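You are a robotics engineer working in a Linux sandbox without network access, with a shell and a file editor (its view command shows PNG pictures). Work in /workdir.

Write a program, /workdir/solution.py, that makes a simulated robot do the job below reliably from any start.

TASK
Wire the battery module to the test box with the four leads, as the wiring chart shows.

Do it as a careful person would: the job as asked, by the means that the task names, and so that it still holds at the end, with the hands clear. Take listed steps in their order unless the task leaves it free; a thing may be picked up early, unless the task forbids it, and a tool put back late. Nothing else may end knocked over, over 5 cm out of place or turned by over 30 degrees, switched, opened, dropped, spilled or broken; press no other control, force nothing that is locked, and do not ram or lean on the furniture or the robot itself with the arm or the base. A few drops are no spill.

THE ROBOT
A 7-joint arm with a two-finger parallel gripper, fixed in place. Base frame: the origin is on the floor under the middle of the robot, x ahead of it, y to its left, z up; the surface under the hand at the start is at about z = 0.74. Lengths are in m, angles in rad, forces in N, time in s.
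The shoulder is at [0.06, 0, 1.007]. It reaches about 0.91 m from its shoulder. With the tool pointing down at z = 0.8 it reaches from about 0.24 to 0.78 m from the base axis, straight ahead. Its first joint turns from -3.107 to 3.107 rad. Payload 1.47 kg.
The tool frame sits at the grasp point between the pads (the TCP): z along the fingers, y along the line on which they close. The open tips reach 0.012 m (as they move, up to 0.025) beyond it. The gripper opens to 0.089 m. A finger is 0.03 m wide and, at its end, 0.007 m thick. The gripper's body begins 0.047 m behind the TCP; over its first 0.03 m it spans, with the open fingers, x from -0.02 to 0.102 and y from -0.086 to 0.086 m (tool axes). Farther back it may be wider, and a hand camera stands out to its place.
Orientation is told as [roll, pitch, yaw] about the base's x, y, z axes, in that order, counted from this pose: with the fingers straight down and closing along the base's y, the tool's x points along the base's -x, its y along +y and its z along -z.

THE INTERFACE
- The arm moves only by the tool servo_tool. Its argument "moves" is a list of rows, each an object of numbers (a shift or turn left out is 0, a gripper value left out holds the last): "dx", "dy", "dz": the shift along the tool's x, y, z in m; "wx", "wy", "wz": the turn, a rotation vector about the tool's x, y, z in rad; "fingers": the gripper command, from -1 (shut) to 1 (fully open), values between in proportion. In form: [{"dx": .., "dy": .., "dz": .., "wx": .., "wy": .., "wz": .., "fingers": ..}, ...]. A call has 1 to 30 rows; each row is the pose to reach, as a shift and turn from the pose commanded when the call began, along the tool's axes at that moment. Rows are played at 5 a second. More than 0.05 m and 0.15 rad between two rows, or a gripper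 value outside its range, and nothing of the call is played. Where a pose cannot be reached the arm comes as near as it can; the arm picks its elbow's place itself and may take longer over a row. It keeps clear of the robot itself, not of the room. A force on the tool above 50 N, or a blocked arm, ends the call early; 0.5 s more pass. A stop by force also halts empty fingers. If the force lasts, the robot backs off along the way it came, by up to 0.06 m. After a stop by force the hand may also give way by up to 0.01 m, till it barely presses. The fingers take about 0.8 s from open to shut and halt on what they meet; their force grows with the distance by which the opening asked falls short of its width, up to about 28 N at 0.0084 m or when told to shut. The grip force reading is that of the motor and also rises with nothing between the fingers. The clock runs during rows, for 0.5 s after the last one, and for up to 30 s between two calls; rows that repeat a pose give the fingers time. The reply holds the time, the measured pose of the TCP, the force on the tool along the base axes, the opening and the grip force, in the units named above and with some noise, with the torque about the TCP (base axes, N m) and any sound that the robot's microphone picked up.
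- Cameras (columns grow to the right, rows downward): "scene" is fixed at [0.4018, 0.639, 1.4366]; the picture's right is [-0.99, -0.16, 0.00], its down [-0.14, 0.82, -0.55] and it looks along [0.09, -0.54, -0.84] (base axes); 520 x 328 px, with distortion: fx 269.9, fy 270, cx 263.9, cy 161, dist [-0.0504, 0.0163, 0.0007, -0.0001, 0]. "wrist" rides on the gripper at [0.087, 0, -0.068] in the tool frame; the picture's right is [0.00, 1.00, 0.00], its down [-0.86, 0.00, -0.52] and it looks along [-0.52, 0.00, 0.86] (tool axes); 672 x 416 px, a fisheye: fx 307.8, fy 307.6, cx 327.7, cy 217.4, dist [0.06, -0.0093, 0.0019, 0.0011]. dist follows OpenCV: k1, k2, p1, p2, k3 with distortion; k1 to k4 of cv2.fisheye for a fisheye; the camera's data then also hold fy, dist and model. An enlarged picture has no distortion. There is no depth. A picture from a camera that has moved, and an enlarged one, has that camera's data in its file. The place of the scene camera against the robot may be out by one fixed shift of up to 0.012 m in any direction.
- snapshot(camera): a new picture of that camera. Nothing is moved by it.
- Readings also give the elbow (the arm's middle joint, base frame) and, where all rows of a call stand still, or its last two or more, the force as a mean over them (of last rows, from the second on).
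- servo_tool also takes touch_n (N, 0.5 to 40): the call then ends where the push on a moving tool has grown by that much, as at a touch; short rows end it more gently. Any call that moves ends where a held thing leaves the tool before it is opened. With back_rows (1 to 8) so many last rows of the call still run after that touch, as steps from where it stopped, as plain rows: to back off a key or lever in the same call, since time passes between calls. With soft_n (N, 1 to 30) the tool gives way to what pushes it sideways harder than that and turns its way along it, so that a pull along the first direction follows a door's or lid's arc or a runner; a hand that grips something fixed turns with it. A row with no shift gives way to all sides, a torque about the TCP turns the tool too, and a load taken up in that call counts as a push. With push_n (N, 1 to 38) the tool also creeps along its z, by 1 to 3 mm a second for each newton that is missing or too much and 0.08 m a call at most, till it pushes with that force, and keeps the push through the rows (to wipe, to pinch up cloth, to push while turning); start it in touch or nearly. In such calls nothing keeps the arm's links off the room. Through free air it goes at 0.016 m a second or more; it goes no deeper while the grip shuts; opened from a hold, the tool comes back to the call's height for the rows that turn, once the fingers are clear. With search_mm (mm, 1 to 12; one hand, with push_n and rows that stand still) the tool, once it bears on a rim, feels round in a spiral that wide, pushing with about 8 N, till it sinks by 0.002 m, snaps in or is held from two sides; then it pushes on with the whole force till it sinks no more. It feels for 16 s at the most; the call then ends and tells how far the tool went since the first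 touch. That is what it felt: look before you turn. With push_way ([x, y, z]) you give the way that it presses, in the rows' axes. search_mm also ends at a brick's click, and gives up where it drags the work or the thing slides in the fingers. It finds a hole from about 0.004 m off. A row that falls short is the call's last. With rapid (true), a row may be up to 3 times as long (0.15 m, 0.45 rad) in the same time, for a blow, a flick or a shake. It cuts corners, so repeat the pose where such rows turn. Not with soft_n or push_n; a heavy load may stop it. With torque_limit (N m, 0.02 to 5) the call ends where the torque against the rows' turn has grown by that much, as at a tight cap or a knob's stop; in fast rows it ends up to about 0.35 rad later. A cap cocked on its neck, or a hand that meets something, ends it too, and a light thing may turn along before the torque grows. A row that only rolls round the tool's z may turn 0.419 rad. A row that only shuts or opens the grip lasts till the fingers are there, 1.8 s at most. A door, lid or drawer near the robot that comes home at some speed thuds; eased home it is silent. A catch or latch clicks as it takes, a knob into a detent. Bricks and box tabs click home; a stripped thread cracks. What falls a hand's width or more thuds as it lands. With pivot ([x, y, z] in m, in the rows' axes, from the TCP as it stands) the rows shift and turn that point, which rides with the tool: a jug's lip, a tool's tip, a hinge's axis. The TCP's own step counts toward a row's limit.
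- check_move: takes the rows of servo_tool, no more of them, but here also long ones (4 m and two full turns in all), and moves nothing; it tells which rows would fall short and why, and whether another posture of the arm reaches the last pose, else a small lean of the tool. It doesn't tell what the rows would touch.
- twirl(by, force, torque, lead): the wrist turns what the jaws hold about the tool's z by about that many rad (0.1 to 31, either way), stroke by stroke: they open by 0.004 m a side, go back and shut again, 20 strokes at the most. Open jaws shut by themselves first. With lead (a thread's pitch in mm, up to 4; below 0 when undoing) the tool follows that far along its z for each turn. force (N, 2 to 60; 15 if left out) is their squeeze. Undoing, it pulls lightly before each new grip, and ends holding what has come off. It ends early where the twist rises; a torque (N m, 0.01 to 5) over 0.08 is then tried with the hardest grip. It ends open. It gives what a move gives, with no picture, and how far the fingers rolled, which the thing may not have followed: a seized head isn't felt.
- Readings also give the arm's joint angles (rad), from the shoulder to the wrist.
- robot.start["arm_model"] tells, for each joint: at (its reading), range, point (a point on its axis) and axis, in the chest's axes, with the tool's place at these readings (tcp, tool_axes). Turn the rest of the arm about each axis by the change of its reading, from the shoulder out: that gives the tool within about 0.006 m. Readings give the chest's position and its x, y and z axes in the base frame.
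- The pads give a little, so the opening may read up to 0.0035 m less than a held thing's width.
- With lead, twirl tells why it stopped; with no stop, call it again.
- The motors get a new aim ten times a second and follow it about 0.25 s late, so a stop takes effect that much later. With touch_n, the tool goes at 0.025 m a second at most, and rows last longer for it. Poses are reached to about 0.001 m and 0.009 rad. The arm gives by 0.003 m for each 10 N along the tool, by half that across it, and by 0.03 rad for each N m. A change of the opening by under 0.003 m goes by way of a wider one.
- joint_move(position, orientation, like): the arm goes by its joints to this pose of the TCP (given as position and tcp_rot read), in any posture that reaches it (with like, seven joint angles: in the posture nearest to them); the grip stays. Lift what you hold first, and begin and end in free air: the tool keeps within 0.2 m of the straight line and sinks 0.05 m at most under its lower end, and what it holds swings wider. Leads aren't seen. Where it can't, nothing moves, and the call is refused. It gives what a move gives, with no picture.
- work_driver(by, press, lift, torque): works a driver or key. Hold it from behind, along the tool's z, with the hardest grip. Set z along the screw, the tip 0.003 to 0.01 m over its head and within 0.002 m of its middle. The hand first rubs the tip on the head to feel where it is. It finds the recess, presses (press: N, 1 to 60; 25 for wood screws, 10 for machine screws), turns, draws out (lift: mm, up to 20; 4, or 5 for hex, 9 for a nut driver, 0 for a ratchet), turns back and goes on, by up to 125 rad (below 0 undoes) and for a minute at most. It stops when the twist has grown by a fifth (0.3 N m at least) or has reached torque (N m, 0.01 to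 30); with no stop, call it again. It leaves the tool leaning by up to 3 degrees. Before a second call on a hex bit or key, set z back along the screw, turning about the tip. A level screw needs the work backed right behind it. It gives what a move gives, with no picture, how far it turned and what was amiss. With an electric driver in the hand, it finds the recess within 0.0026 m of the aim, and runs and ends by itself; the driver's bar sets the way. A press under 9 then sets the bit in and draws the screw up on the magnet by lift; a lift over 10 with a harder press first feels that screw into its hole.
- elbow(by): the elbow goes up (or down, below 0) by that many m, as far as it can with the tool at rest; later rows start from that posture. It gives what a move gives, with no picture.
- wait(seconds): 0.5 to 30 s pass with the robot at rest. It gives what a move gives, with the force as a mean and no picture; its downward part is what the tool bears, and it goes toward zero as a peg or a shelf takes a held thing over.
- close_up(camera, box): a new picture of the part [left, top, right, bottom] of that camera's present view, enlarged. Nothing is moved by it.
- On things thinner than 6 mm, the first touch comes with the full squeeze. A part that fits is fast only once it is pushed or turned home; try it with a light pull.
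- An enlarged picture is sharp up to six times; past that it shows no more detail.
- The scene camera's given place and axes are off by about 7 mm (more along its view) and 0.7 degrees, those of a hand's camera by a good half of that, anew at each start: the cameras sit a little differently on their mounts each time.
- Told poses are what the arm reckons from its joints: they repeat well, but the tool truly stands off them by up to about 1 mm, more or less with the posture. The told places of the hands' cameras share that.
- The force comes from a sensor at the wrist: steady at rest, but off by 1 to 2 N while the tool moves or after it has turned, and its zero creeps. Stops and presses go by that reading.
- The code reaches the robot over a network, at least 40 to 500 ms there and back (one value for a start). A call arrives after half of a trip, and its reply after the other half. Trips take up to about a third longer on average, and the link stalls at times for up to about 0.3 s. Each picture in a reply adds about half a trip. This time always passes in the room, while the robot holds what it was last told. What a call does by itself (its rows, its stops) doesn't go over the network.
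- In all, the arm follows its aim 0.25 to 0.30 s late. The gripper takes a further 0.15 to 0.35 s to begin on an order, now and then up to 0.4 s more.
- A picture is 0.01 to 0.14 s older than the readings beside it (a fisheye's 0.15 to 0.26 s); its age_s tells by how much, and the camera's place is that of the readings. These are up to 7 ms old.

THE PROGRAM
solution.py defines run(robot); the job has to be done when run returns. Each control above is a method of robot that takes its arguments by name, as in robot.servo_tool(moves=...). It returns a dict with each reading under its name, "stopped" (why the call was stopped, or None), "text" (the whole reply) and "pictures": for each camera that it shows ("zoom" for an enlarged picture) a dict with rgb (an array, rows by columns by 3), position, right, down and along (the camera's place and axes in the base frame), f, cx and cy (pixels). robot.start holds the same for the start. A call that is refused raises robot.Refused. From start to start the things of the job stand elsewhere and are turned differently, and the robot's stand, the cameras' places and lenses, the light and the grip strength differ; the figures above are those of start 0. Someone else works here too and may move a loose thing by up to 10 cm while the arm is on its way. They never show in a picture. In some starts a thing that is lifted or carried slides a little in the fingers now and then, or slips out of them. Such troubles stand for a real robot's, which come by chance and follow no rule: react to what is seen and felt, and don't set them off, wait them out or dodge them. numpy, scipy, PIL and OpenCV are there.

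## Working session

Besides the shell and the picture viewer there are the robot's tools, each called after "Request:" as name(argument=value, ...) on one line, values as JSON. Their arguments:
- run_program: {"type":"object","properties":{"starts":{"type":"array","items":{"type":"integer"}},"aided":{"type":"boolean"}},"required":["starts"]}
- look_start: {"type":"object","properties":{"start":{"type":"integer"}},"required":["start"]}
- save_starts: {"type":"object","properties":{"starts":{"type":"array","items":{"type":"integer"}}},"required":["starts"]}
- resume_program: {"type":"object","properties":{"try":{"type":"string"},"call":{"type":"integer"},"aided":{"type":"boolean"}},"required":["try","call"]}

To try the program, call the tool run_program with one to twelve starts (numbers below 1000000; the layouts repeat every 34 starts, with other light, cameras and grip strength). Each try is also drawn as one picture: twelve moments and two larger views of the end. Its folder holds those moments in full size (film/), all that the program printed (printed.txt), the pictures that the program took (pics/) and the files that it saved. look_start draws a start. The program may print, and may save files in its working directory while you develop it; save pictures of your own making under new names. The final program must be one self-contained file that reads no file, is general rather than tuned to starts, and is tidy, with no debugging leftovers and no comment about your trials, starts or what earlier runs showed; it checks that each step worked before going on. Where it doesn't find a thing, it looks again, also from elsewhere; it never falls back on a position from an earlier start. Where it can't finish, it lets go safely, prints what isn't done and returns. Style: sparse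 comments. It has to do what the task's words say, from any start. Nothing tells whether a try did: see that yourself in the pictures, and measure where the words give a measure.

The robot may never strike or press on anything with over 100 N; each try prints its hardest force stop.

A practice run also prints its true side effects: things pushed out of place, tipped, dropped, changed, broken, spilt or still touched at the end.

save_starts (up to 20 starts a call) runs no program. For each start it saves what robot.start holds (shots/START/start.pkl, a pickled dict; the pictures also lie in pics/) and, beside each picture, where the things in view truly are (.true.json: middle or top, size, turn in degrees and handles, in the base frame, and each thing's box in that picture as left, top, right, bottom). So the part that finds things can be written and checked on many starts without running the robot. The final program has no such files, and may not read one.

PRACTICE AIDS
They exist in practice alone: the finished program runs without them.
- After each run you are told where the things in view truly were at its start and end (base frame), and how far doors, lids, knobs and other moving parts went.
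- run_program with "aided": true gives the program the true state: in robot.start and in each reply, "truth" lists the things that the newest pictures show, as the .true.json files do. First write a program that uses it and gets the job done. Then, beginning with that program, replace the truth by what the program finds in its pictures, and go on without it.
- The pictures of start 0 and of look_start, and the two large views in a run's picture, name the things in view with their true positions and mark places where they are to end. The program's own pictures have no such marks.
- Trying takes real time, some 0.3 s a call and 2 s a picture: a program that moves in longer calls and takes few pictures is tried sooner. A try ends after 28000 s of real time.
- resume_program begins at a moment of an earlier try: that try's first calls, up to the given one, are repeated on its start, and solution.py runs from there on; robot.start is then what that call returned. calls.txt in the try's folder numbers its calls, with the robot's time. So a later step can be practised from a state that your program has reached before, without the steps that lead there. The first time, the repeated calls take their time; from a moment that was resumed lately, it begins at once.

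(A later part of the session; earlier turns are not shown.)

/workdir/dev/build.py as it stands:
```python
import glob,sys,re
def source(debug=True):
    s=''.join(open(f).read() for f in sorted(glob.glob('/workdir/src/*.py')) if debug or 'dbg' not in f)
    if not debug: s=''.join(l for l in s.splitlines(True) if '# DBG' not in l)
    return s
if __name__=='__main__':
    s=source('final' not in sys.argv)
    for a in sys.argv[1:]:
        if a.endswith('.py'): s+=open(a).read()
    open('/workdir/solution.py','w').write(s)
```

```bash
cd /workdir && cat src/h_job.py | head -340
```

```text
KINDS = ("module", "box")
ROUNDS = 36
CARRY_HEIGHTS = (0.085, 0.115, 0.15)
DRAG_HEIGHTS = (0.035, 0.06, *CARRY_HEIGHTS)
TIPS = FINGERTIP * UP

# Where the camera looks down from: ahead of and left of the chart, height, then the tool's yaw and lean.
LOOKOUTS = [(-0.25, 0.41, 0.36, -1.57, -0.35), (-0.14, 0.0, 0.41, 3.14, -0.45), (-0.25, -0.41, 0.36, 1.57, -0.35),
            (-0.4, 0.0, 0.33, 0.15, -0.3), (-0.17, 0.24, 0.33, 2.6, -0.45), (-0.17, -0.24, 0.33, -2.6, -0.45),
            (-0.38, 0.25, 0.3, -0.3, -0.3), (-0.38, -0.25, 0.3, 0.3, -0.3)]


class Job:
    def __init__(self, robot):
        self.robot, self.arm = robot, Arm(robot)
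        self.planner = Planner(self.arm)
        self.units, self.mount = self.planner.units, np.zeros(6)
        self.lens = View(robot.start["pictures"]["wrist"])
        self.lens_pose = self.arm.position, self.arm.axes
        self.wiring, self.plugged, self.loose, self.ghosts = {}, set(), [], []
        self.overhead, self.views = None, collections.deque(maxlen=len(LOOKOUTS))
        self.failures, self.doubted, self.misses = collections.Counter(), set(), []
        self.holds, self.landings, self.caught = {}, [], None

    def view(self, points=None):
        """The hand camera's picture, enlarged around the points if there are any."""
        if points is None:
            picture = self.robot.snapshot(camera="wrist")["pictures"]["wrist"]
        else:
            local = (np.reshape(points, (-1, 3)) - self.arm.position) @ self.arm.axes
            flat = self.lens.project(self.lens_pose[0] + local @ self.lens_pose[1].T)
            size = np.minimum(np.maximum(np.ptp(flat, axis=0), 100), self.lens.size)
            low = np.clip((flat.min(0) + flat.max(0) - size) / 2, 0, self.lens.size - size)
            picture = self.robot.close_up(camera="wrist", box=[int(v) for v in (*low, *(low + size))])["pictures"]["zoom"]
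        record(self)  # DBG
        return View(picture, self.mount)

    def hand_blocks(self):
        return [block.carried(self.arm.position, self.arm.axes).grown(0.002) for block in finger_blocks(self.arm.opening)]

    def travel(self, joints):
        """Bring the empty hand to a posture, by way of higher and nearer ones if need be."""
        def raised(posture):
            position, axes, _ = self.arm.forward(posture)
            place = np.r_[position[:2] * min(1.0, 0.5 / np.linalg.norm(position[:2])), 1.05]
            found = self.arm.posture(place, tool_axes(np.arctan2(-axes[1, 0], -axes[0, 0])), posture[6])
            return found[0] if found else np.array([posture[0], -0.1, 0.0, 1.9, 0.0, 1.15, posture[6]])

        first, last = raised(self.arm.joints), raised(joints)
        for stops in ([], [last], [first], [first, last]):
            way = [self.arm.joints, *stops, joints]
            if len(stops) == 2 or all(self.planner.is_open(a, b) for a, b in zip(way, way[1:])):
                if all(self.arm.jump(stop) for stop in way[1:]):
                    return
                first = raised(self.arm.joints)
        raise Trouble("no way to the next pose")

    def look_from(self, camera, yaw, lean):
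        """Put the camera at this place, or as near it as the arm reaches with room to spare."""
        axes = tool_axes(yaw, lean)
        for nearer in np.arange(0.0, 0.25, 0.02):
            position = camera - axes @ CAMERA - nearer * heading(np.arctan2(camera[1], camera[0]))
            options = [found for roll in (2.0, -2.0) if (found := self.arm.posture(position, axes, roll))]
            if options and hand_clearance(position, axes, RELEASE, self.planner.blocks()) > 0.03:
                self.travel(min(options, key=lambda found: 20 * found[1] + abs(found[0][6] - self.arm.joints[6]))[0])
                self.arm.play([(self.arm.position, self.arm.axes)], 0.002, rest=2)
                return
        raise Trouble("the view can't be reached")

    def locate_chart(self):
        side = np.sign(self.arm.joints[6])
        for left, height in ((0.0, 1.17), (0.12, 1.12), (-0.12, 1.12)):
            self.look_from(np.array([0.33, left - 0.03, height]), 0.2 * side, 0.75)
            view = self.view()
            view.cover(self.hand_blocks())
            chart = find_chart(view)
            if chart:
                view = self.view(chart.at([-0.23, 0.23, 0.23, -0.23], [-0.05, -0.05, 0.2, 0.2]))
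                chart = refine_chart(view, chart)
            if chart:
                self.planner.chart = chart
                yield view

    def locate_units(self):
        chart, side = self.planner.chart, np.sign(self.arm.joints[6])
        for left, ahead, height in ((0.0, -0.56, 0.29), (0.12, -0.5, 0.22), (-0.12, -0.5, 0.22), (0.0, -0.5, 0.33)):
            camera = chart.on_bench(ahead, left, height)
            camera[0] = max(camera[0], 0.25)
            self.look_from(camera, np.arctan2(camera[1], camera[0]) + 0.2 * side, 0.45)
            for kind, unit in find_units(self.view(), chart).items():
                self.units.setdefault(kind, unit)
            if len(self.units) == 2:
                return
        raise Trouble("the module and the test box were not both found")

    def measure_units(self):
        """Look at each socket row from several sides. This places the units and the camera on its mount."""
        sightings, faces = [], {}
        for kind in KINDS if self.arm.joints[6] < 0 else KINDS[::-1]:
            unit, side = self.units[kind], 1 if kind == "box" else -1
            for k, (yaw, lean, slope) in enumerate(((0.1, 0.45, 0.62), (0.0, 0.0, 1.0), (0.75, 0.15, 0.9), (0.4, 0.3, 0.75))):
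                if k == 3 and sum(s[1] == kind for s in sightings) >= 10:
                    break
                yaw = unit.yaw + side * yaw
                self.look_from(unit.middle + 0.22 * (np.sin(slope) * UP - np.cos(slope) * heading(yaw)), yaw, lean)
                view = self.view(unit.at([-0.105, 0.105] * 2, [-0.02, -0.02, 0.04, 0.04]))
                faces.setdefault(kind, view)
                pixels = [find_disc(view, unit, index, 0.004 if k else 0.012) for index in range(4)]
                fresh = [(view, kind, index, pixel) for index, pixel in enumerate(pixels) if pixel is not None]
                if len(fresh) > 2:
                    adjust([unit], fresh, self.mount, False)
                sightings += fresh
            if sum(s[1] == kind for s in sightings) < 6:
                self.units.pop(kind)
                raise Trouble(f"the sockets of the {kind} are unclear")
        self.mount, error = adjust(list(self.units.values()), sightings, self.mount, True)
        note("mount", self.mount, error, len(sightings), *[(k, u.block().centre.round(4), round(np.degrees(u.yaw) - 90, 1)) for k, u in self.units.items()])  # DBG
        if error > 0.0012:
            self.mount = np.zeros(6)
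            self.units.clear()
            raise Trouble("the views of the sockets disagree")
        for kind, unit in self.units.items():
            faces[kind].remount(self.mount)
            unit.face = label_band(faces[kind], unit, np.zeros((1, 3)))[0]
        return {kind: panel_words(faces[kind], unit) for kind, unit in self.units.items()}

    def study(self):
        """Find the chart and the units, and read which lead goes where."""
        labels = None
        for view in self.locate_chart():
            if labels is None:
                self.locate_units()
                labels = self.measure_units()
                if any(word is None for words in labels.values() for word in words):
                    raise Trouble("the labels are unclear")
            view.remount(self.mount)
            self.planner.chart = refine_chart(view, self.planner.chart) or self.planner.chart
            self.wiring = read_chart(view, self.planner.chart, labels) or {}
            note("wiring", self.wiring)  # DBG
            if self.wiring:
                return
        raise Trouble("the chart could not be read")

    def seat(self, colour, kind):
        unit = self.units[kind]
        return Plug(colour, unit.at(SOCKET_OFFSETS[self.wiring[colour, kind]], 0.0, -BODY[0]), turn(unit.yaw * UP))

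    def relocate(self, kind):
        """Find a unit anew by its lettering, in case it was moved."""
        unit, side = self.units[kind], 1 if kind == "box" else -1
        for distance, slope, aside in ((0.33, 0.85, 0.1), (0.24, 0.7, 0.1), (0.33, 0.8, 0.5), (0.24, 0.7, 0.1)):
            yaw = unit.yaw + side * aside
            self.look_from(unit.middle + distance * (np.sin(slope) * UP - np.cos(slope) * heading(yaw)), yaw, 0.35)
            view = self.view()
            view.cover(self.hand_blocks())
            pose, fit = match_panel(view, unit, [(0.009, 0.003, 0.04, 0.04), (0.003, 0.0005, 0.03, 0.005)])
            if fit < 0.85:
                pose, fit = match_panel(view, unit, [(0.12, 0.004, 0.48, 0.06), (0.004, 0.001, 0.06, 0.01)])
            note("panel", kind, pose, fit)  # DBG
            if fit > 0.7 and np.abs(pose * [1, 1, 0.1]).max() < 0.003:
                return
            if fit > 0.7:
                unit.middle, unit.yaw = unit.at(pose[1], 0.0, pose[0]), unit.yaw + pose[2]

    def inspect(self, kind):
        """Look which of the sockets that were tried hold their plugs, and tell where these plugs are."""
        self.relocate(kind)
        unit, plugs = self.units[kind], []
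        view = self.view(unit.at([-0.1, 0.1] * 2, [0.0, 0.0, 0.02, 0.02], [-0.06, -0.06, 0.0, 0.0]))
        for colour in (colour for colour in COLOURS if (colour, kind) in self.holds):
            seat = self.seat(colour, kind)
            fit = best_fit(view, seat, [[-out, 0, 0, 0, 0, 0] for out in (0.0, 0.005, 0.01)], PLUGGED)
            empty = find_hole(view, unit, self.wiring[colour, kind]) is not None
            note("check", colour, kind, (fit.centre - seat.centre) @ seat.axes, fit.quality, empty)  # DBG
            if (fit.quality < 0.5) if empty else (fit.quality > 0.65):
                self.mark(colour, kind, not empty)
            if (colour, kind) in self.plugged:
                plugs.append(Plug(colour, fit.centre, seat.axes) if fit.quality > 0.6 else seat)
        return plugs

    def anchor(self, colour):
        return next((self.seat(colour, kind).centre for kind in KINDS if (colour, kind) in self.plugged), None)

    def mark(self, colour, kind, home):
        (self.plugged.add if home else self.plugged.discard)((colour, kind))
        self.planner.seats = [(kind, self.wiring[colour, kind]) for colour, kind in self.plugged]

    def scan(self, points=None):
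        """Find the loose plugs in a new picture and remember them."""
        view = self.view(points)
        view.cover(self.hand_blocks())
        self.views.append(copy.deepcopy(view))
        view.cover([block.grown(0.002) for block in self.planner.blocks()])
        self.overhead = Overhead(view, self.planner.chart)
        self.forget([plug for plug in self.loose if self.overhead.lacks(plug) or not self.open_ends(plug.colour)])
        found = [plug for plug in self.overhead.plugs() if self.open_ends(plug.colour)]
        for plug in found:
            same = [old for old in self.known(plug.colour) if np.linalg.norm(old.centre - plug.centre) < 0.012]
            ghost = any(np.linalg.norm(plug.centre - ghost) < 0.01 for ghost in self.ghosts)
            if plug.trust > (4.4 if ghost else 3.8) and all(plug.blur < 1.5 * old.blur for old in same):
                self.forget(same)
                self.loose.append(plug)
        note("scan", *[f"{p.colour}{p.centre[:2].round(3)} {np.degrees(p.yaw):.0f} t{p.trust:.1f} q{p.quality:.2f};" for p in found])  # DBG
        return found

    def survey(self, lookouts, until=lambda: False):
        """Scan from these (camera, yaw, lean) in turn."""
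        self.views.clear()
        for lookout in lookouts:
            with contextlib.suppress(Trouble):
                self.look_from(*lookout)
                self.scan()
            if until():
                return

    def lookouts(self, count):
        """Views over the whole bench, the nearest first."""
        places = [(self.planner.chart.on_bench(*lookout[:3]), *lookout[3:]) for lookout in LOOKOUTS[:count]]
        return sorted(places, key=lambda place: np.linalg.norm(place[0] - self.arm.position))

    def known(self, colour):
        return [plug for plug in self.loose if plug.colour == colour]

    def forget(self, plugs):
        self.loose = [plug for plug in self.loose if plug not in plugs]

    def open_ends(self, colour):
        return [kind for kind in KINDS if (colour, kind) not in self.plugged]

    def plan(self, plug, kind, others, overhead=None):
        worst = 1.4 + 0.2 * min(self.failures[plug.colour], 4) + 0.8 * bool(overhead)
        return self.planner.grasp(plug, self.units[kind], self.wiring[plug.colour, kind], others, worst, overhead)

    def handy(self, plug, kind):
        """Whether a plug lies so that it will be easy to take, even if it gets nudged."""
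        others = [other for other in self.loose if other.colour != plug.colour]
        return self.planner.room(plug.centre) > 0.07 and self.planner.grasp(plug, self.units[kind], self.wiring[plug.colour, kind], others, 0.9)

    def pick(self, grasp, kind):
        """Take a plug after a close look at it, and tell how it sits in the hand."""
        arm, plug = self.arm, grasp.plug
        self.travel(grasp.joints)
        for _ in range(3):
            arm.reach(grasp.short_of(HOVER), grasp.axes, opening=grasp.opening, rest=0)
            camera = grasp.short_of(LOOK) + grasp.axes @ CAMERA
            if clearance(np.linspace(camera, plug.place([-0.03, 0, 0]), 40), self.planner.blocks()) > 0.008:
                self.descend(grasp.short_of(LOOK))
            self.forget([plug])
            seen = self.scan(plug.place(lattice([-0.055, 0.045], [-0.06, 0.06], [0.0])))
            match = [new for new in seen if new.colour == plug.colour and np.linalg.norm(new.centre - plug.centre) < 0.06]
            if not match:
                self.ghosts.append(plug.centre)
                self.misses.append(plug.centre)
                raise Trouble(f"the {plug.colour} plug is not where it was seen")
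            plug = min(match, key=lambda new: np.linalg.norm(new.centre - plug.centre))
            free = fit_plug(self.overhead.view, plug, 3 * LYING, 0.0015)
            if free.centre[2] > plug.centre[2] + 0.003 and free.quality > max(plug.quality - 0.02, 0.85):
                plug.centre = free.centre
            better = self.plan(plug, kind, seen, self.overhead)
            note("grasp", plug.centre, np.degrees(plug.yaw), "free", free.centre[2], free.axes[2], free.quality, better and (better.held.args, float(round(better.cost, 2)), better.direct))  # DBG
            if not better:
                self.misses += 2 * [plug.centre]
                raise Trouble(f"there is no room to take the {plug.colour} plug")
            steady = (np.linalg.norm(angle_between(grasp.axes, better.axes)) < 0.45 and abs(better.joints[6] - grasp.joints[6]) < 1
                      and np.linalg.norm(better.position - grasp.position) < 0.025)
            if not steady:
                arm.reach(grasp.short_of(HOVER))
                self.travel(better.joints)
            grasp = better
            if steady:
                break
        self.forget([plug])
        held = self.take(grasp)
        arm.reach(grasp.short_of(LOOK + 0.01), step=0.02, rest=0)
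        return held

    def unplug(self, plug, kind):
        """Take hold of a plug in its socket the way it was put there, and draw it out."""
        arm, unit, held = self.arm, self.units[kind], self.holds[plug.colour, kind]
        grasp = Grasp(plug, held, *tool_pose(held, plug.centre, unit.yaw), RELEASE)
        postures = self.planner.postures(grasp)
        if not postures:
            raise Trouble(f"the {plug.colour} plug can't be reached in its socket")
        note("UNPLUG", plug.colour, kind)  # DBG
        self.doubted.add(kind)
        self.travel(min(postures, key=lambda posture: posture[2])[0])
        held = self.take(grasp)
        self.mark(plug.colour, kind, False)
        arm.follow(arm.position - 0.04 * unit.inward, step=0.002)
        if not self.holds_plug() or arm.force @ unit.inward > 8:
            self.let_go()
            raise Trouble(f"the {plug.colour} plug would not come out")
        return held

    def take(self, grasp):
        arm, plug = self.arm, grasp.plug
        self.close_in(grasp, 0.007 * abs(grasp.axes[2, 1]))
        held = Plug(plug.colour, (plug.centre - arm.position) @ arm.axes * [1, 0, 1], grasp.held.axes)
        if pad_cover(held) > 0.2:
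            arm.grip(0.0)
        if not self.holds_plug():
            self.misses.append(plug.centre)
            self.let_go()
            raise Trouble(f"the {plug.colour} plug was missed")
        return held

    def close_in(self, grasp, deeper):
        arm = self.arm
        start = LOOK if arm.position[2] < grasp.short_of(LOOK + 0.03)[2] else HOVER
        arm.reach(grasp.short_of(start), grasp.axes, opening=grasp.opening, rest=0)
        self.descend(grasp.short_of(0.02))
        miss = np.clip(grasp.short_of(0.02) - arm.position, -0.002, 0.002)
        arm.follow(grasp.short_of(-deeper) + miss, step=0.003, touch_n=4)

    def holds_plug(self):
        return 0.0105 < self.arm.opening < 0.0156

    def descend(self, position, axes=None):
        if not self.arm.follow(position, axes, step=0.005, touch_n=7, rest=1):
            self.doubted.update(KINDS)
            raise Trouble("the hand met something")

    def carry(self, grip, goals, axes, wrist, heights=CARRY_HEIGHTS, via=()):
        """Bring what is held to above the goals in turn. At a tug that does not pass, go back a little."""
        arm, opening, done, tugs = self.arm, self.arm.opening, 0, []
        poses = [(arm.position, arm.axes), *self.planner.sweep(grip, goals, axes, wrist, heights, via)]
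        while True:
            through = arm.play(poses[done:], touch_n=8)
            if arm.opening < 0.4 * opening:
                raise Trouble("a lead slipped out of the fingers")
            if through:
                return
            done += np.argmin([np.linalg.norm(np.r_[place - arm.position, 0.3 * angle_between(arm.axes, turned)])
                               for place, turned in poses[done:]])
            if np.linalg.norm(arm.force) > 5 or len(tugs) > 2 or any(np.linalg.norm(arm.position - tug) < 0.03 for tug in tugs):
                break
            tugs.append(arm.position)
        self.doubted.update(KINDS)
```

```bash
cd /workdir && sed -n 341,700p src/h_job.py; cat src/z_dbg.py
```

```text
        places, turns = zip(*poses[max(done - 4, 0):max(done, 1)])
        arm.follow(places[::-1], turns[0], step=0.02, touch_n=8)
        raise Snag("a lead is caught on something")

    def swung(self, goal):
        """Upright axes for the tool at a goal, which need no turn of the wrist."""
        arm = self.arm
        orbit = np.arctan2(goal[1], goal[0]) - np.arctan2(arm.position[1], arm.position[0])
        return tool_axes(np.arctan2(arm.axes[1, 1], arm.axes[0, 1]) - np.pi / 2 + orbit)

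    def lane(self, held, length):
        others = [plug for plug in self.loose if plug.colour != held.colour]
        spot, way = self.planner.lane(self.arm.position, length, others, self.landings)
        self.landings.append(spot)
        note("LANE", held.colour, spot, way)  # DBG
        return spot, way

    def lay_out(self, held):
        """Corner points that lift a lead by the held plug and land its other plug in the open, tail towards the hand."""
        spot, way = self.lane(held, 0.14)
        self.forget(self.known(held.colour))
        corners = self.planner.hoist(held, spot)
        return [*corners, corners[-1] - 0.13 * UP, corners[-1] - 0.19 * UP + 0.2 * way]

    def measure_held(self, held, view):
        """Where the plug really sits between the pads. How it is rolled about its pin is of no account afterwards."""
        arm = self.arm
        guess = held.carried(arm.position, arm.axes)
        rolls = (0.0,) if arm.opening < 0.0138 else (0.4, -0.4, 0.0)
        turns = [[0, 0, 0, roll, pitch, 0] for pitch in (0.0, -0.25, 0.25) for roll in rolls]
        fits = []
        for slid, sunk in ((0.0, 0.0), (0.0, -0.004), (0.005, 0.0), (-0.005, 0.0), (0.0, 0.004)):
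            fit = best_fit(view, guess.shifted([slid, 0, sunk, 0, 0, 0]), turns, IN_HAND, 0.945)
            fits.append((fit.quality - 30 * np.hypot(slid, sunk), fit))
            if fits[0][0] > 0.75:
                break
        best = max(fits, key=lambda fit: fit[0])[1]
        change = np.r_[(best.centre - guess.centre) @ guess.axes, angle_between(guess.axes, best.axes)]  # DBG
        note("held", held.colour, held.centre, arm.opening, "change", change, best.quality, [round(float(f[1].quality), 2) for f in fits])  # DBG
        record_held(held)  # DBG
        if best.quality < 0.4:
            return held
        pin = best.axes[:, 0] @ guess.axes
        return held.shifted([*((best.centre - guess.centre) @ guess.axes), *np.cross([1.0, 0.0, 0.0], pin)])

    def insert(self, held, kind):
        """Bring the held plug before its socket, line it up by sight and push it home."""
        arm, colour, unit, index = self.arm, held.colour, self.units[kind], self.wiring[held.colour, kind]
        socket, way, hole = unit.sockets()[index], self.planner.seating(held, unit, index), None
        if not way:
            return self.lay_down(held, kind)
        rest = [other for other in self.open_ends(colour) if other != kind]
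        awkward = rest and not any(self.handy(plug, *rest) and not self.given_up(plug) for plug in self.known(colour))
        self.doubted.add(kind)
        self.carry(held.centre, [socket - 0.065 * unit.inward], seat_pose(way.plug, unit, index)[1], way.wrist,
                   via=self.lay_out(held) if awkward else ())
        for attempt in range(4):
            position, axes = seat_pose(way.plug, unit, index, 0.03)
            self.descend(position + attempt * (hole is None) * (0.005 * UP - 0.008 * unit.inward), axes)
            around = held.carried(arm.position, arm.axes).place(lattice([-0.035, 0.035], [-0.015, 0.015], [0.0]))
            view = self.view(np.vstack([around.reshape(-1, 3), socket - 0.016 * UP, socket + 0.016 * UP]))
            if not self.holds_plug():
                raise Trouble(f"the {colour} plug slipped out")
            held = self.measure_held(held, view)
            way = self.planner.seating(held, unit, index)
            if not way:
                arm.reach(arm.position - 0.02 * unit.inward + 0.04 * UP)
                return self.lay_down(held, kind)
            hole = find_hole(view, unit, index) if hole is None else hole
            if hole is None:
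                if attempt > 1:
                    raise Trouble(f"the socket for the {colour} lead is not in sight")
                continue
            home, axes = seat_pose(way.plug, unit, index)
            mouth = hole - axes @ held.place([PIN_TIP, 0.0, 0.0])
            note("hole", (hole - socket) @ turn(unit.yaw * UP), "tip", angle_between(held.axes, way.plug.axes))  # DBG
            arm.reach(mouth - 0.007 * unit.inward, axes, step=0.008, rest=1)
            arm.reach(mouth - 0.005 * unit.inward, axes, rest=1)
            self.holds[colour, kind] = way.plug
            if self.push_home(mouth + 0.003 * unit.inward, home + hole - socket, unit):
                self.mark(colour, kind, True)
                if not attempt:
                    self.doubted.discard(kind)
                return self.let_go()
            arm.relax()
            arm.reach(mouth - 0.014 * unit.inward, step=0.003, rest=1)
        raise Trouble(f"the {colour} plug would not go in")

    def push_home(self, entry, target, unit):
        """Push the held plug in till it snaps; the tool's places with the pin just entered and right home are given."""
        arm = self.arm
        arm.follow([entry, target, target + 0.003 * unit.inward], step=0.002, touch_n=10, rest=0)
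        note("in", (target - arm.position) @ turn(unit.yaw * UP), arm.snapped())  # DBG
        for force in (18, 22, 26, 29):
            if arm.snapped():
                break
            if (target - arm.position) @ unit.inward > 0.008:
                if force > 18:
                    break
                place, feel = arm.position, {"search_mm": 5}
            else:
                sag = (target - arm.position + 0.0002 * arm.force)[2] if force > 18 else 0.0015
                place, feel = arm.position + np.clip(sag, -0.003, 0.003) * UP, {}
            arm.play([(place, arm.axes)], rest=5, push_n=force, push_way=(unit.inward @ arm.axes).tolist(), **feel)
            note("pushed", force, feel, (target - arm.position) @ turn(unit.yaw * UP), arm.snapped())  # DBG
        return arm.snapped()

    def let_go(self):
        arm = self.arm
        arm.relax()
        arm.grip(max(RELEASE, arm.opening + 0.004))
        arm.follow(arm.position - 0.02 * arm.axes[:, 2], step=0.01, rest=0)
        arm.follow(arm.position - max(BENCH_Z + 0.165 - arm.position[2], 0.0) * arm.axes[:, 2], rest=0)

    def set_down(self, grip, height):
        """Lower this point of the hand to a height over the bench, or till it bears, and let go."""
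        arm = self.arm
        drop = (arm.position + arm.axes @ grip)[2] - BENCH_Z - height
        arm.follow(arm.position - drop * UP, step=0.005, touch_n=4, rest=0)
        self.let_go()
        self.scan()

    def lay_down(self, held, kind):
        """Put the held plug on a free part of the bench."""
        others = [plug for plug in self.loose if plug.colour != held.colour]
        found = self.planner.free_spot(held, self.units[kind], self.wiring[held.colour, kind], others, self.anchor(held.colour))
        note("lay", found)  # DBG
        if not found:
            return self.put_away()
        spot, yaw, wrist = found
        self.carry(held.centre, [spot], tool_pose(held, spot, yaw)[1], wrist)
        self.set_down(held.centre, BODY[2] + 0.0005)

    def put_away(self):
        """Lay down whatever is held, clear of the units, and draw the hand back."""
        arm = self.arm
        if arm.opening < 0.001 or arm.reply["grasp_force"] < 8:
            if arm.position[2] < BENCH_Z + 0.15:
                self.let_go()
            return
        arm.relax()
        spots = self.planner.spots()
        spot = spots[np.argmin(self.planner.unfitness(spots, self.loose) + 4 * np.linalg.norm(spots - arm.position * [1, 1, 0] - BENCH_Z * UP, axis=1))]
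        with contextlib.suppress(Trouble):
            self.carry(TIPS, [spot], self.swung(spot), arm.joints[6], DRAG_HEIGHTS[1:])
        self.set_down(TIPS, 0.003)

    def look_round(self, colour):
        """Look from several sides at the place of a lead's loose plug, or else of its cable."""
        if self.known(colour):
            place = max(self.known(colour), key=lambda plug: plug.trust).centre
        else:
            points = np.array([piece.centre for piece, _ in self.trace(colour)])
            place = points[np.argmin(np.linalg.norm(points - np.median(points, axis=0), axis=1))]
        bearing, side = np.arctan2(place[1], place[0]), np.sign(self.arm.joints[6])
        middle = place * [1, 1, 0] - 0.07 * heading(bearing) * (np.linalg.norm(place[:2]) > 0.6) + (BENCH_Z + 0.33) * UP
        self.survey([(middle - 0.08 * heading(yaw), yaw, -0.35) for yaw in bearing + side * np.array([0.3, 1.6, 3.0, 4.6])])

    def cable_points(self, colour):
        return trace_cable(list(self.views), colour, self.planner.chart, self.planner.blocks())

    def trace(self, colour):
        pieces = cable_pieces(self.cable_points(colour), colour)
        note("trace", colour, len(self.views), len(pieces))  # DBG
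        if not pieces:
            raise Trouble(f"the {colour} lead is not in sight")
        return pieces

    def fetch(self, colour):
        """Bring a lead into the open by its cable; if a unit is in the way, the lead is lifted over it."""
        arm, planner = self.arm, self.planner
        foreign = np.vstack([self.cable_points(other) for other in COLOURS if other != colour])
        grasp = planner.pinch(self.trace(colour), self.loose, foreign, self.misses)
        if not grasp:
            raise Trouble(f"the {colour} lead can't be reached")
        self.misses.append(grasp.plug.centre)
        note("FETCH", colour, "pinch", grasp.plug.centre, grasp.plug.yaw, grasp.held.args, grasp.cost)  # DBG
        self.travel(grasp.joints)
        self.close_in(grasp, 0.002)
        arm.grip(0.0)
        if not 0.0015 < arm.opening < 0.0156:
            self.let_go()
            raise Trouble(f"the {colour} cable was missed")
        spot, way = self.lane(grasp.held, 0.2)
        plugs = self.known(colour)
        free = plugs and all(planner.room(np.linspace(plug.centre, spot, 40)).min() > 0.015 for plug in [grasp.plug, *plugs])
        self.forget(plugs)
        arm.follow(grasp.short_of(0.03 if free else LOOK), step=0.005, touch_n=8, rest=0)
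        goals = [spot, spot + 0.2 * way]
        self.carry(TIPS, goals, self.swung(goals[-1]), arm.joints[6], DRAG_HEIGHTS, () if free else planner.hoist(grasp.held, spot))
        self.set_down(TIPS, 0.003)

    def given_up(self, plug):
        return sum(np.linalg.norm(plug.centre - miss) < 0.012 for miss in self.misses) > 1

    def choose(self, colour):
        """The best grasp on a plug of this lead, and the unit that it is to go to."""
        options = []
        for plug in self.known(colour):
            if not self.given_up(plug):
                kind = min(self.open_ends(colour), key=lambda kind: np.linalg.norm(self.units[kind].middle - plug.centre))
                options += [(grasp, kind) for grasp in [self.plan(plug, kind, self.loose)] if grasp]
        return min(options, key=lambda option: option[0].cost + 2 * max(4.2 - option[0].plug.trust, 0), default=None)

    def next_colour(self):
        """One lead at a time. Short links go first, so that the long ones come to lie over them; hemmed-in leads wait."""
        def rank(colour):
            spread = np.linalg.norm(self.seat(colour, "module").centre - self.seat(colour, "box").centre)
            hemmed = any(self.planner.room(plug.centre) < 0.07 for plug in self.known(colour))
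            return self.failures[colour] // 5, len(self.open_ends(colour)), spread + 0.07 * hemmed

        return min((colour for colour in COLOURS if self.open_ends(colour)), key=rank)

    def search(self, colour):
        """Choose a grasp, looking about first if need be."""
        if not self.known(colour):
            self.survey(self.lookouts(len(LOOKOUTS)), until=lambda: self.known(colour))
            self.ghosts.clear()
        choice = self.choose(colour)
        if not choice and (self.known(colour) or len(self.open_ends(colour)) == 2):
            self.look_round(colour)
            choice = self.choose(colour)
        return choice

    def redo(self, colour):
        """Free a half-connected lead: unplug it, lift it clear by that end, and plug it in again."""
        kind = next(kind for kind in KINDS if (colour, kind) in self.plugged)
        for plug in self.inspect(kind):
            if plug.colour == colour:
                self.forget(self.known(colour))
                self.insert(self.unplug(plug, kind), kind)

    def connect(self):
        """Plug in one more end, or make a lead easier to take."""
        colour, count = self.next_colour(), len(self.plugged)
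        self.failures[colour] += 1
        tied = self.anchor(colour) is not None
        stuck = tied and (self.caught == colour or self.failures[colour] % 5 == 4)
        choice, self.caught = None if stuck else self.search(colour), None
        try:
            if choice:
                grasp, kind = choice
                note("CHOICE", colour, kind, grasp.plug.centre, grasp.held.args, grasp.cost, grasp.direct)  # DBG
                self.insert(self.pick(grasp, kind), kind)
            elif tied:
                self.redo(colour)
            else:
                self.fetch(colour)
        except Snag:
            self.caught = colour
            raise
        if len(self.plugged) > count:
            self.failures[colour] = 0

    def check(self):
        """Look at every plug in its socket; True if all are home. One that stands proud is put in afresh."""
        for kind in KINDS if self.arm.joints[6] < 0 else KINDS[::-1]:
            for plug in self.inspect(kind):
                proud = (self.seat(plug.colour, kind).centre - plug.centre) @ self.units[kind].inward > 0.004
                if proud and self.failures[plug.colour, kind] < 2:
                    self.failures[plug.colour, kind] += 1
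                    self.insert(self.unplug(plug, kind), kind)
                    return False
        return len(self.plugged) == 8

    def step(self):
        """Do the next thing; True once all is done and checked."""
        if not self.wiring:
            self.study()
            self.survey(self.lookouts(3))
        if len(self.plugged) == 8:
            return self.check()
        while self.doubted:
            self.inspect(self.doubted.pop())
        if len(self.plugged) < 8:
            self.connect()
        return False


def run(robot):
    begin()  # DBG
    job, done, last = Job(robot), False, None
    mishaps = (Trouble, robot.Refused, ValueError, IndexError, cv2.error)
    for _ in range(ROUNDS):
        if late(): break  # DBG
        try:
            if done := job.step():
                break
        except mishaps as mishap:
            note("TROUBLE", mishap if isinstance(mishap, Trouble) else __import__("traceback").format_exc()[-400:].replace("\n", "|"))  # DBG
            last = mishap
            with contextlib.suppress(*mishaps):
                job.put_away()
    if done:
        print("All four leads are plugged in as the chart shows.")
    else:
        missing = [f"{colour} lead at the {kind}" for colour in COLOURS for kind in job.open_ends(colour)]
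        print(f"Not done: {', '.join(missing) or 'the final check'}. Last trouble: {last}.")


def note(*items):
    def show(v):
        if isinstance(v, (float, np.floating)):
            return f"{v:.4g}"
        if isinstance(v, np.ndarray):
            return "[" + " ".join(f"{x:.4f}".rstrip("0") for x in v.ravel()) + "]"
        return str(v)
    line = " ".join(show(v) for v in items)
    if LOG[0] is None:
        print(line)
    else:
        LOG[0].write(line + "\n"); LOG[0].flush()


LOG = [None]
RECORDS = []


def late():
    import time
    note('clock', int(time.time() - LOG[1]), int(time.process_time()))
    return time.time() - LOG[1] > 3300


def begin():
    LOG.append(__import__('time').time())
    LOG[0] = open("log.txt", "w")


def record(job):
    import pickle
    RECORDS.append(dict(mount=job.mount.copy(), position=job.arm.position, axes=job.arm.axes, opening=job.arm.opening,
                        units={k: (u.middle.copy(), u.yaw) for k, u in job.units.items()},
                        chart=job.planner.chart and job.planner.chart.origin.copy(), plugged=set(job.plugged), wiring=dict(job.wiring)))
    note("PIC", len(RECORDS) - 1)
    pickle.dump(RECORDS, open("records.pkl", "wb"))


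def record_held(held):
    RECORDS[-1]["held"] = held.colour, held.centre, held.axes
    import pickle
    pickle.dump(RECORDS, open("records.pkl", "wb"))
```

```bash
cd /workdir && cat dev/t_disc.py dev/lib.py dev/log.sh dev/pics.py; head -60 runs/021_start107/log.txt | cut -c1-200
```

```text
exec(open('/workdir/dev/lib.py').read().replace("exec(compile(source(),","exec(compile(source().replace('        centre = centre + fit[:2]','        print(index,centre,fit,good.sum(),end=\" | \");centre = centre + fit[:2]').replace('            if good.sum() < 40:','            if good.sum() < 40 and not print(index,centre,\"few\",limit,good.sum()):'),"))
r=Run(sys.argv[1]);ims=[]
for k in map(int,sys.argv[3:]):
    u=r.units(k)[sys.argv[2]];v=r.view(k);print('PIC',k,u.middle,u.yaw)
    for i in range(4): print(find_disc(v,u,i,0.012) is not None)
    g=lattice(np.arange(0.03,-0.03,-0.0002),np.arange(0.1,-0.1,-0.0002));ims.append(bgr(sample(v.rgb,v.project(u.at(g[...,1],g[...,0])))))
mont(ims,OUT,2)
import sys,pickle,json,glob,os,time
sys.path.insert(0,'/workdir/dev')
from build import source
from show import mont
from geo import pic
open('/tmp/sol_dbg.py','w').write(source())
exec(compile(source(),'/tmp/sol_dbg.py','exec'))
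LOG[0]=open('/dev/null','w') if not os.environ.get('V') else None
np.set_printoptions(precision=4,suppress=True,linewidth=200)
def bgr(a): return np.nan_to_num(a).clip(0,255).astype(np.uint8)[...,::-1].copy()
OUT='/workdir/dev/img/o.png'
class Run:
    def __init__(s,n):
        s.dir=sorted(glob.glob(f'/workdir/runs/{n}*'))[0] if not str(n).startswith('/') else n
        s.rec=pickle.load(open(s.dir+'/records.pkl','rb'))
        s.files=sorted((f for f in glob.glob(s.dir+'/pics/*.png') if not os.path.basename(f).startswith('000_')),key=lambda f:int(os.path.basename(f).split('_')[0]))
    def view(s,k,mount=None): return View(pic(s.files[k]),s.rec[k]['mount'] if mount is None else mount)
    def units(s,k): return {n:Unit(n,*v) for n,v in s.rec[k]['units'].items()}
    def chart(s,k): c=s.rec[k]['chart'];return Chart(c[0],c[1],0,c[2]-BENCH_Z-0.1325)
    def hand(s,k): r=s.rec[k];return [b.carried(r['position'],r['axes']).grown(0.002) for b in finger_blocks(r['opening'])]
    def covered(s,k):
        v=s.view(k);U=s.units(k);r=s.rec[k]
        seats=[Plug(c,U[n].at(SOCKET_OFFSETS[r['wiring'][c,n]],0,-BODY[0]),turn(U[n].yaw*UP)).block() for c,n in r['plugged']]
        v.cover(s.hand(k)+[b.grown(0.002) for b in [u.block() for u in U.values()]+s.chart(k).blocks()+seats]);return v
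    def held(s,k): r=s.rec[k];return Plug(*r['held']).carried(r['position'],r['axes'])
    def im(s,k,g=0.7):
        im=bgr(255*(s.view(k).rgb/255)**g);cv2.putText(im,str(k),(4,26),0,0.9,(0,255,255),2);return im
def outline(im,v,p,col=(0,255,0)):
    for u in v.project(p.place(p.outline(v)[0])): cv2.circle(im,tuple(np.round(u*4).astype(int).tolist()),6,col,-1,cv2.LINE_AA,2)
#!/bin/bash
# usage: log.sh RUNGLOB [pattern-to-drop]
for d in /workdir/runs/$1*; do echo "== $d"; awk '/^  \./{t=$2;next} /^PIC/{p=$2;next} {print "#"p,int(t)"s",$0}' $d/log.txt | grep -v "^#[0-9]* [0-9]*s held \| clock \| order \| chart \| unit \| wiring \| hole \[-\?0\. \| s in \[${2:+\|$2}" | sed 's/np.float64//g; s/ 0\.7465\]/]/g; s/3\.141592653589793/pi/g; s/\([0-9]\.[0-9]\{4\}\)[0-9]*/\1/g; s/0\.\([0-9]\)/.\1/g; s/ free [^(N]*/ /; s/, /,/g; s/held \([a-z]*\) \[[^]]*\]/held \1/; s/  */ /g' | cut -c1-${W:-170}; done
exec(open('/workdir/dev/lib.py').read())
r=Run(sys.argv[1]);mont([r.im(int(k)) for k in sys.argv[4:]],OUT,int(sys.argv[2]),int(sys.argv[3]))
  . 0 [0.379 0.0822 1.0873] [0.0, 0.0, 0.002] F [0.0, 0.0, 0.0] w 0.0888 q [-0.658 -0.407 1.587 -2.454]   
clock 0 0
  . 2.3 [0.438 -0.0513 1.1802] [-0.002, -0.75, -0.199] F [-0.1, 0.1, -0.2] w 0.0888 q [-0.073 -0.209 0.815 -2.918]   
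  . 4.5 [0.438 -0.0517 1.1798] [-0.004, -0.75, -0.201] F [-0.2, 0.4, 0.0] w 0.0012 q [-0.073 -0.211 0.815 -2.916]   
PIC 0
chart [0.84 -0.008 -0.] 0.9306
PIC 1
chart fit [0.8417 -0.007 0.0078 -0.] 8 0.4452
  . 7.6 [0.3865 -0.0372 1.0064] [0.002, -0.45, -0.244] F [-0.3, 0.0, 0.2] w 0.0012 q [-0.035 -0.145 0.81 -2.885]   
  . 9 [0.3867 -0.0373 1.0067] [0.002, -0.45, -0.244] F [-0.2, 0.1, 0.2] w 0.0012 q [-0.037 -0.145 0.81 -2.885]   
PIC 2
unit module 0.3992 0.392 [0.5318 0.1075 0.785]
unit box 0.1678 0.1505 [0.5567 -0.1285 0.785]
  . 11.3 [0.461 0.1005 0.8891] [-0.005, -0.445, 0.11] F [-0.3, 0.3, -0.1] w 0.0012 q [-0.014 -0.267 0.232 -2.772]   
  . 12.7 [0.461 0.1002 0.8894] [-0.001, -0.447, 0.11] F [-0.3, 0.2, -0.1] w 0.0012 q [-0.017 -0.265 0.229 -2.775]   
PIC 3
  . 15.6 [0.4904 0.0993 1.0497] [0.002, 0.002, 0.208] F [-0.2, 0.1, -0.3] w 0.0012 q [-0.944 -0.192 1.346 -2.964]   
  . 19.3 [0.5024 0.1017 0.9032] [0.002, 0.002, 0.209] F [0.0, 0.5, -0.4] w 0.0012 q [1.452 -0.244 0.937 -2.941]   
  . 20.7 [0.5026 0.1019 0.9034] [0.002, 0.002, 0.209] F [0.0, 0.5, 0.1] w 0.0012 q [1.45 -0.244 0.937 -2.941]   
PIC 4
  . 24 [0.484 0.125 1.0502] [-0.004, 0.0, -0.541] F [-0.3, 0.3, 0.1] w 0.0012 q [0.028 0.002 1.33 -2.314]   
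  . 25.6 [0.5006 0.1295 0.9046] [-0.002, -0.147, -0.538] F [-0.6, 0.1, 0.2] w 0.0012 q [0.063 -0.157 0.791 -2.171]   
  . 27 [0.5007 0.1296 0.9049] [0.0, -0.148, -0.538] F [-0.6, 0.2, -0.2] w 0.0012 q [0.063 -0.155 0.789 -2.171]   
PIC 5
  . 34.4 [0.4822 -0.1314 1.0498] [-0.002, 0.003, 0.047] F [-0.3, 0.7, -0.4] w 0.0012 q [-0.08 -0.012 1.328 2.805]   
  . 36.5 [0.4863 -0.1316 0.8892] [0.003, -0.445, 0.044] F [-0.7, 0.3, -0.3] w 0.0012 q [-0.035 0.506 0.304 2.339]   
  . 37.9 [0.4864 -0.1318 0.8893] [0.003, -0.445, 0.044] F [-0.4, 0.3, -0.5] w 0.0012 q [-0.035 0.503 0.304 2.34]   
PIC 6
  . 40.1 [0.5057 -0.1218 0.9022] [0.0, -0.002, -0.051] F [-0.1, 0.5, -0.5] w 0.0012 q [0.04 -0.003 0.911 2.929]   
  . 41.5 [0.5058 -0.1217 0.9023] [0.0, -0.002, -0.049] F [-0.2, 0.3, -0.3] w 0.0012 q [0.04 -0.003 0.911 2.927]   
PIC 7
  . 44.1 [0.5074 -0.1457 0.9034] [0.002, -0.15, 0.7] F [-0.4, 0.1, 0.0] w 0.0012 q [0.009 0.18 0.829 1.96]   
  . 45.5 [0.5074 -0.1457 0.9034] [0.002, -0.15, 0.698] F [-0.7, 0.2, 0.1] w 0.0012 q [0.009 0.18 0.827 1.962]   
PIC 8
  . 47.2 [0.5027 -0.1485 0.8955] [0.0, -0.302, 0.349] F [0.2, 0.0, -0.2] w 0.0012 q [-0.003 0.358 0.602 2.136]   
  . 48.7 [0.5026 -0.1483 0.8954] [0.0, -0.302, 0.349] F [-0.2, 0.2, -0.1] w 0.0012 q [-0.003 0.356 0.604 2.136]   
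PIC 9
TROUBLE the sockets of the box are unclear
clock 64 3
  . 51 [0.4378 -0.0077 1.1798] [0.002, -0.752, 0.201] F [-0.1, -0.2, -0.2] w 0.0012 q [0.021 0.328 0.862 2.677]   
  . 52.5 [0.4376 -0.0085 1.179] [0.0, -0.752, 0.201] F [0.0, 0.2, -0.1] w 0.0012 q [0.021 0.326 0.862 2.676]   
PIC 10
chart [0.844 -0.01 0.025] 1.037
PIC 11
chart fit [0.8435 -0.0081 0.0104 0.0015] 8 0.5187
  . 55.3 [0.3901 0.0023 1.0064] [0.002, -0.454, 0.148] F [-0.4, 0.5, -0.3] w 0.0012 q [0.01 0.127 0.801 2.885]   
  . 56.7 [0.3903 0.0022 1.0066] [0.002, -0.454, 0.148] F [-0.5, 0.4, -0.4] w 0.0012 q [0.01 0.129 0.803 2.885]   
PIC 12
unit module 0.4079 0.4006 [0.5348 0.1066 0.785]
unit box 0.2209 0.2047 [0.5602 -0.1303 0.785]
  . 59.1 [0.4888 -0.134 0.8891] [0.005, -0.447, 0.047] F [-0.6, -0.1, 0.2] w 0.0012 q [-0.003 0.527 0.311 2.313]   
  . 60.5 [0.4893 -0.1339 0.8895] [0.002, -0.447, 0.047] F [-0.4, 0.3, -0.1] w 0.0012 q [-0.002 0.524 0.307 2.318]   
PIC 13
  . 62.7 [0.5088 -0.123 0.9014] [0.004, 0.0, -0.049] F [-0.4, 0.3, 0.4] w 0.0012 q [0.065 -0.002 0.915 2.923]   
  . 64.1 [0.5089 -0.1228 0.9016] [0.004, 0.0, -0.049] F [-0.3, 0.3, 0.0] w 0.0012 q [0.065 0. 0.915 2.922]   
PIC 14
  . 66.7 [0.5111 -0.1474 0.9031] [-0.002, -0.148, 0.698] F [-0.9, -0.1, 0.3] w 0.0012 q [0.04 0.175 0.826 1.965]   
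  . 68.1 [0.5111 -0.1474 0.9031] [-0.002, -0.148, 0.696] F [-0.8, 0.1, 0.0] w 0.0012 q [0.04 0.173 0.826 1.967]   
PIC 15
  . 69.8 [0.506 -0.1499 0.8958] [0.002, -0.306, 0.349] F [-0.3, 0.3, 0.3] w 0.0012 q [0.028 0.365 0.604 2.128]   
```

```bash
cd /workdir && python3 dev/t_disc.py 021_start107 box 6 7 8 9 | cut -c1-260; cp dev/img/o.png dev/img/o1.png; python3 dev/pics.py 021_start107 2 400 6 7 8 9
```

```text
PIC 6 [ 0.5567 -0.1285  0.785 ] -0.053101935722843885
0 [0.0684 0.0069] few 0.0004 31
False
1 [ 0.0218 -0.0029] few 0.0004 38
False
2 [-0.015   0.0006] few 0.0004 38
False
3 [-0.063  -0.0015] few 0.0003 23
False
PIC 7 [ 0.5567 -0.1285  0.785 ] -0.053101935722843885
0 [0.0705 0.0097] few 0.0003 27
False
1 [ 0.0281 -0.0036] few 0.0003 25
False
2 [-0.0269  0.0069] few 0.0004 36
False
3 [-0.0651 -0.0008] few 0.0004 31
False
PIC 8 [ 0.5567 -0.1285  0.785 ] -0.053101935722843885
0 [ 0.0677 -0.0001] few 0.0003 21
False
1 [0.0169 0.0041] few 0.0004 38
False
2 [-0.0178  0.0027] few 0.0003 24
False
3 [-0.0637  0.0041] few 0.0004 37
False
PIC 9 [ 0.5567 -0.1285  0.785 ] -0.053101935722843885
0 [0.0677 0.0083] few 0.0004 36
False
1 [0.0183 0.0076] few 0.0003 27
False
2 [-0.0297  0.002 ] few 0.0004 38
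False
3 [-0.07   -0.0022] few 0.0003 31
False
```

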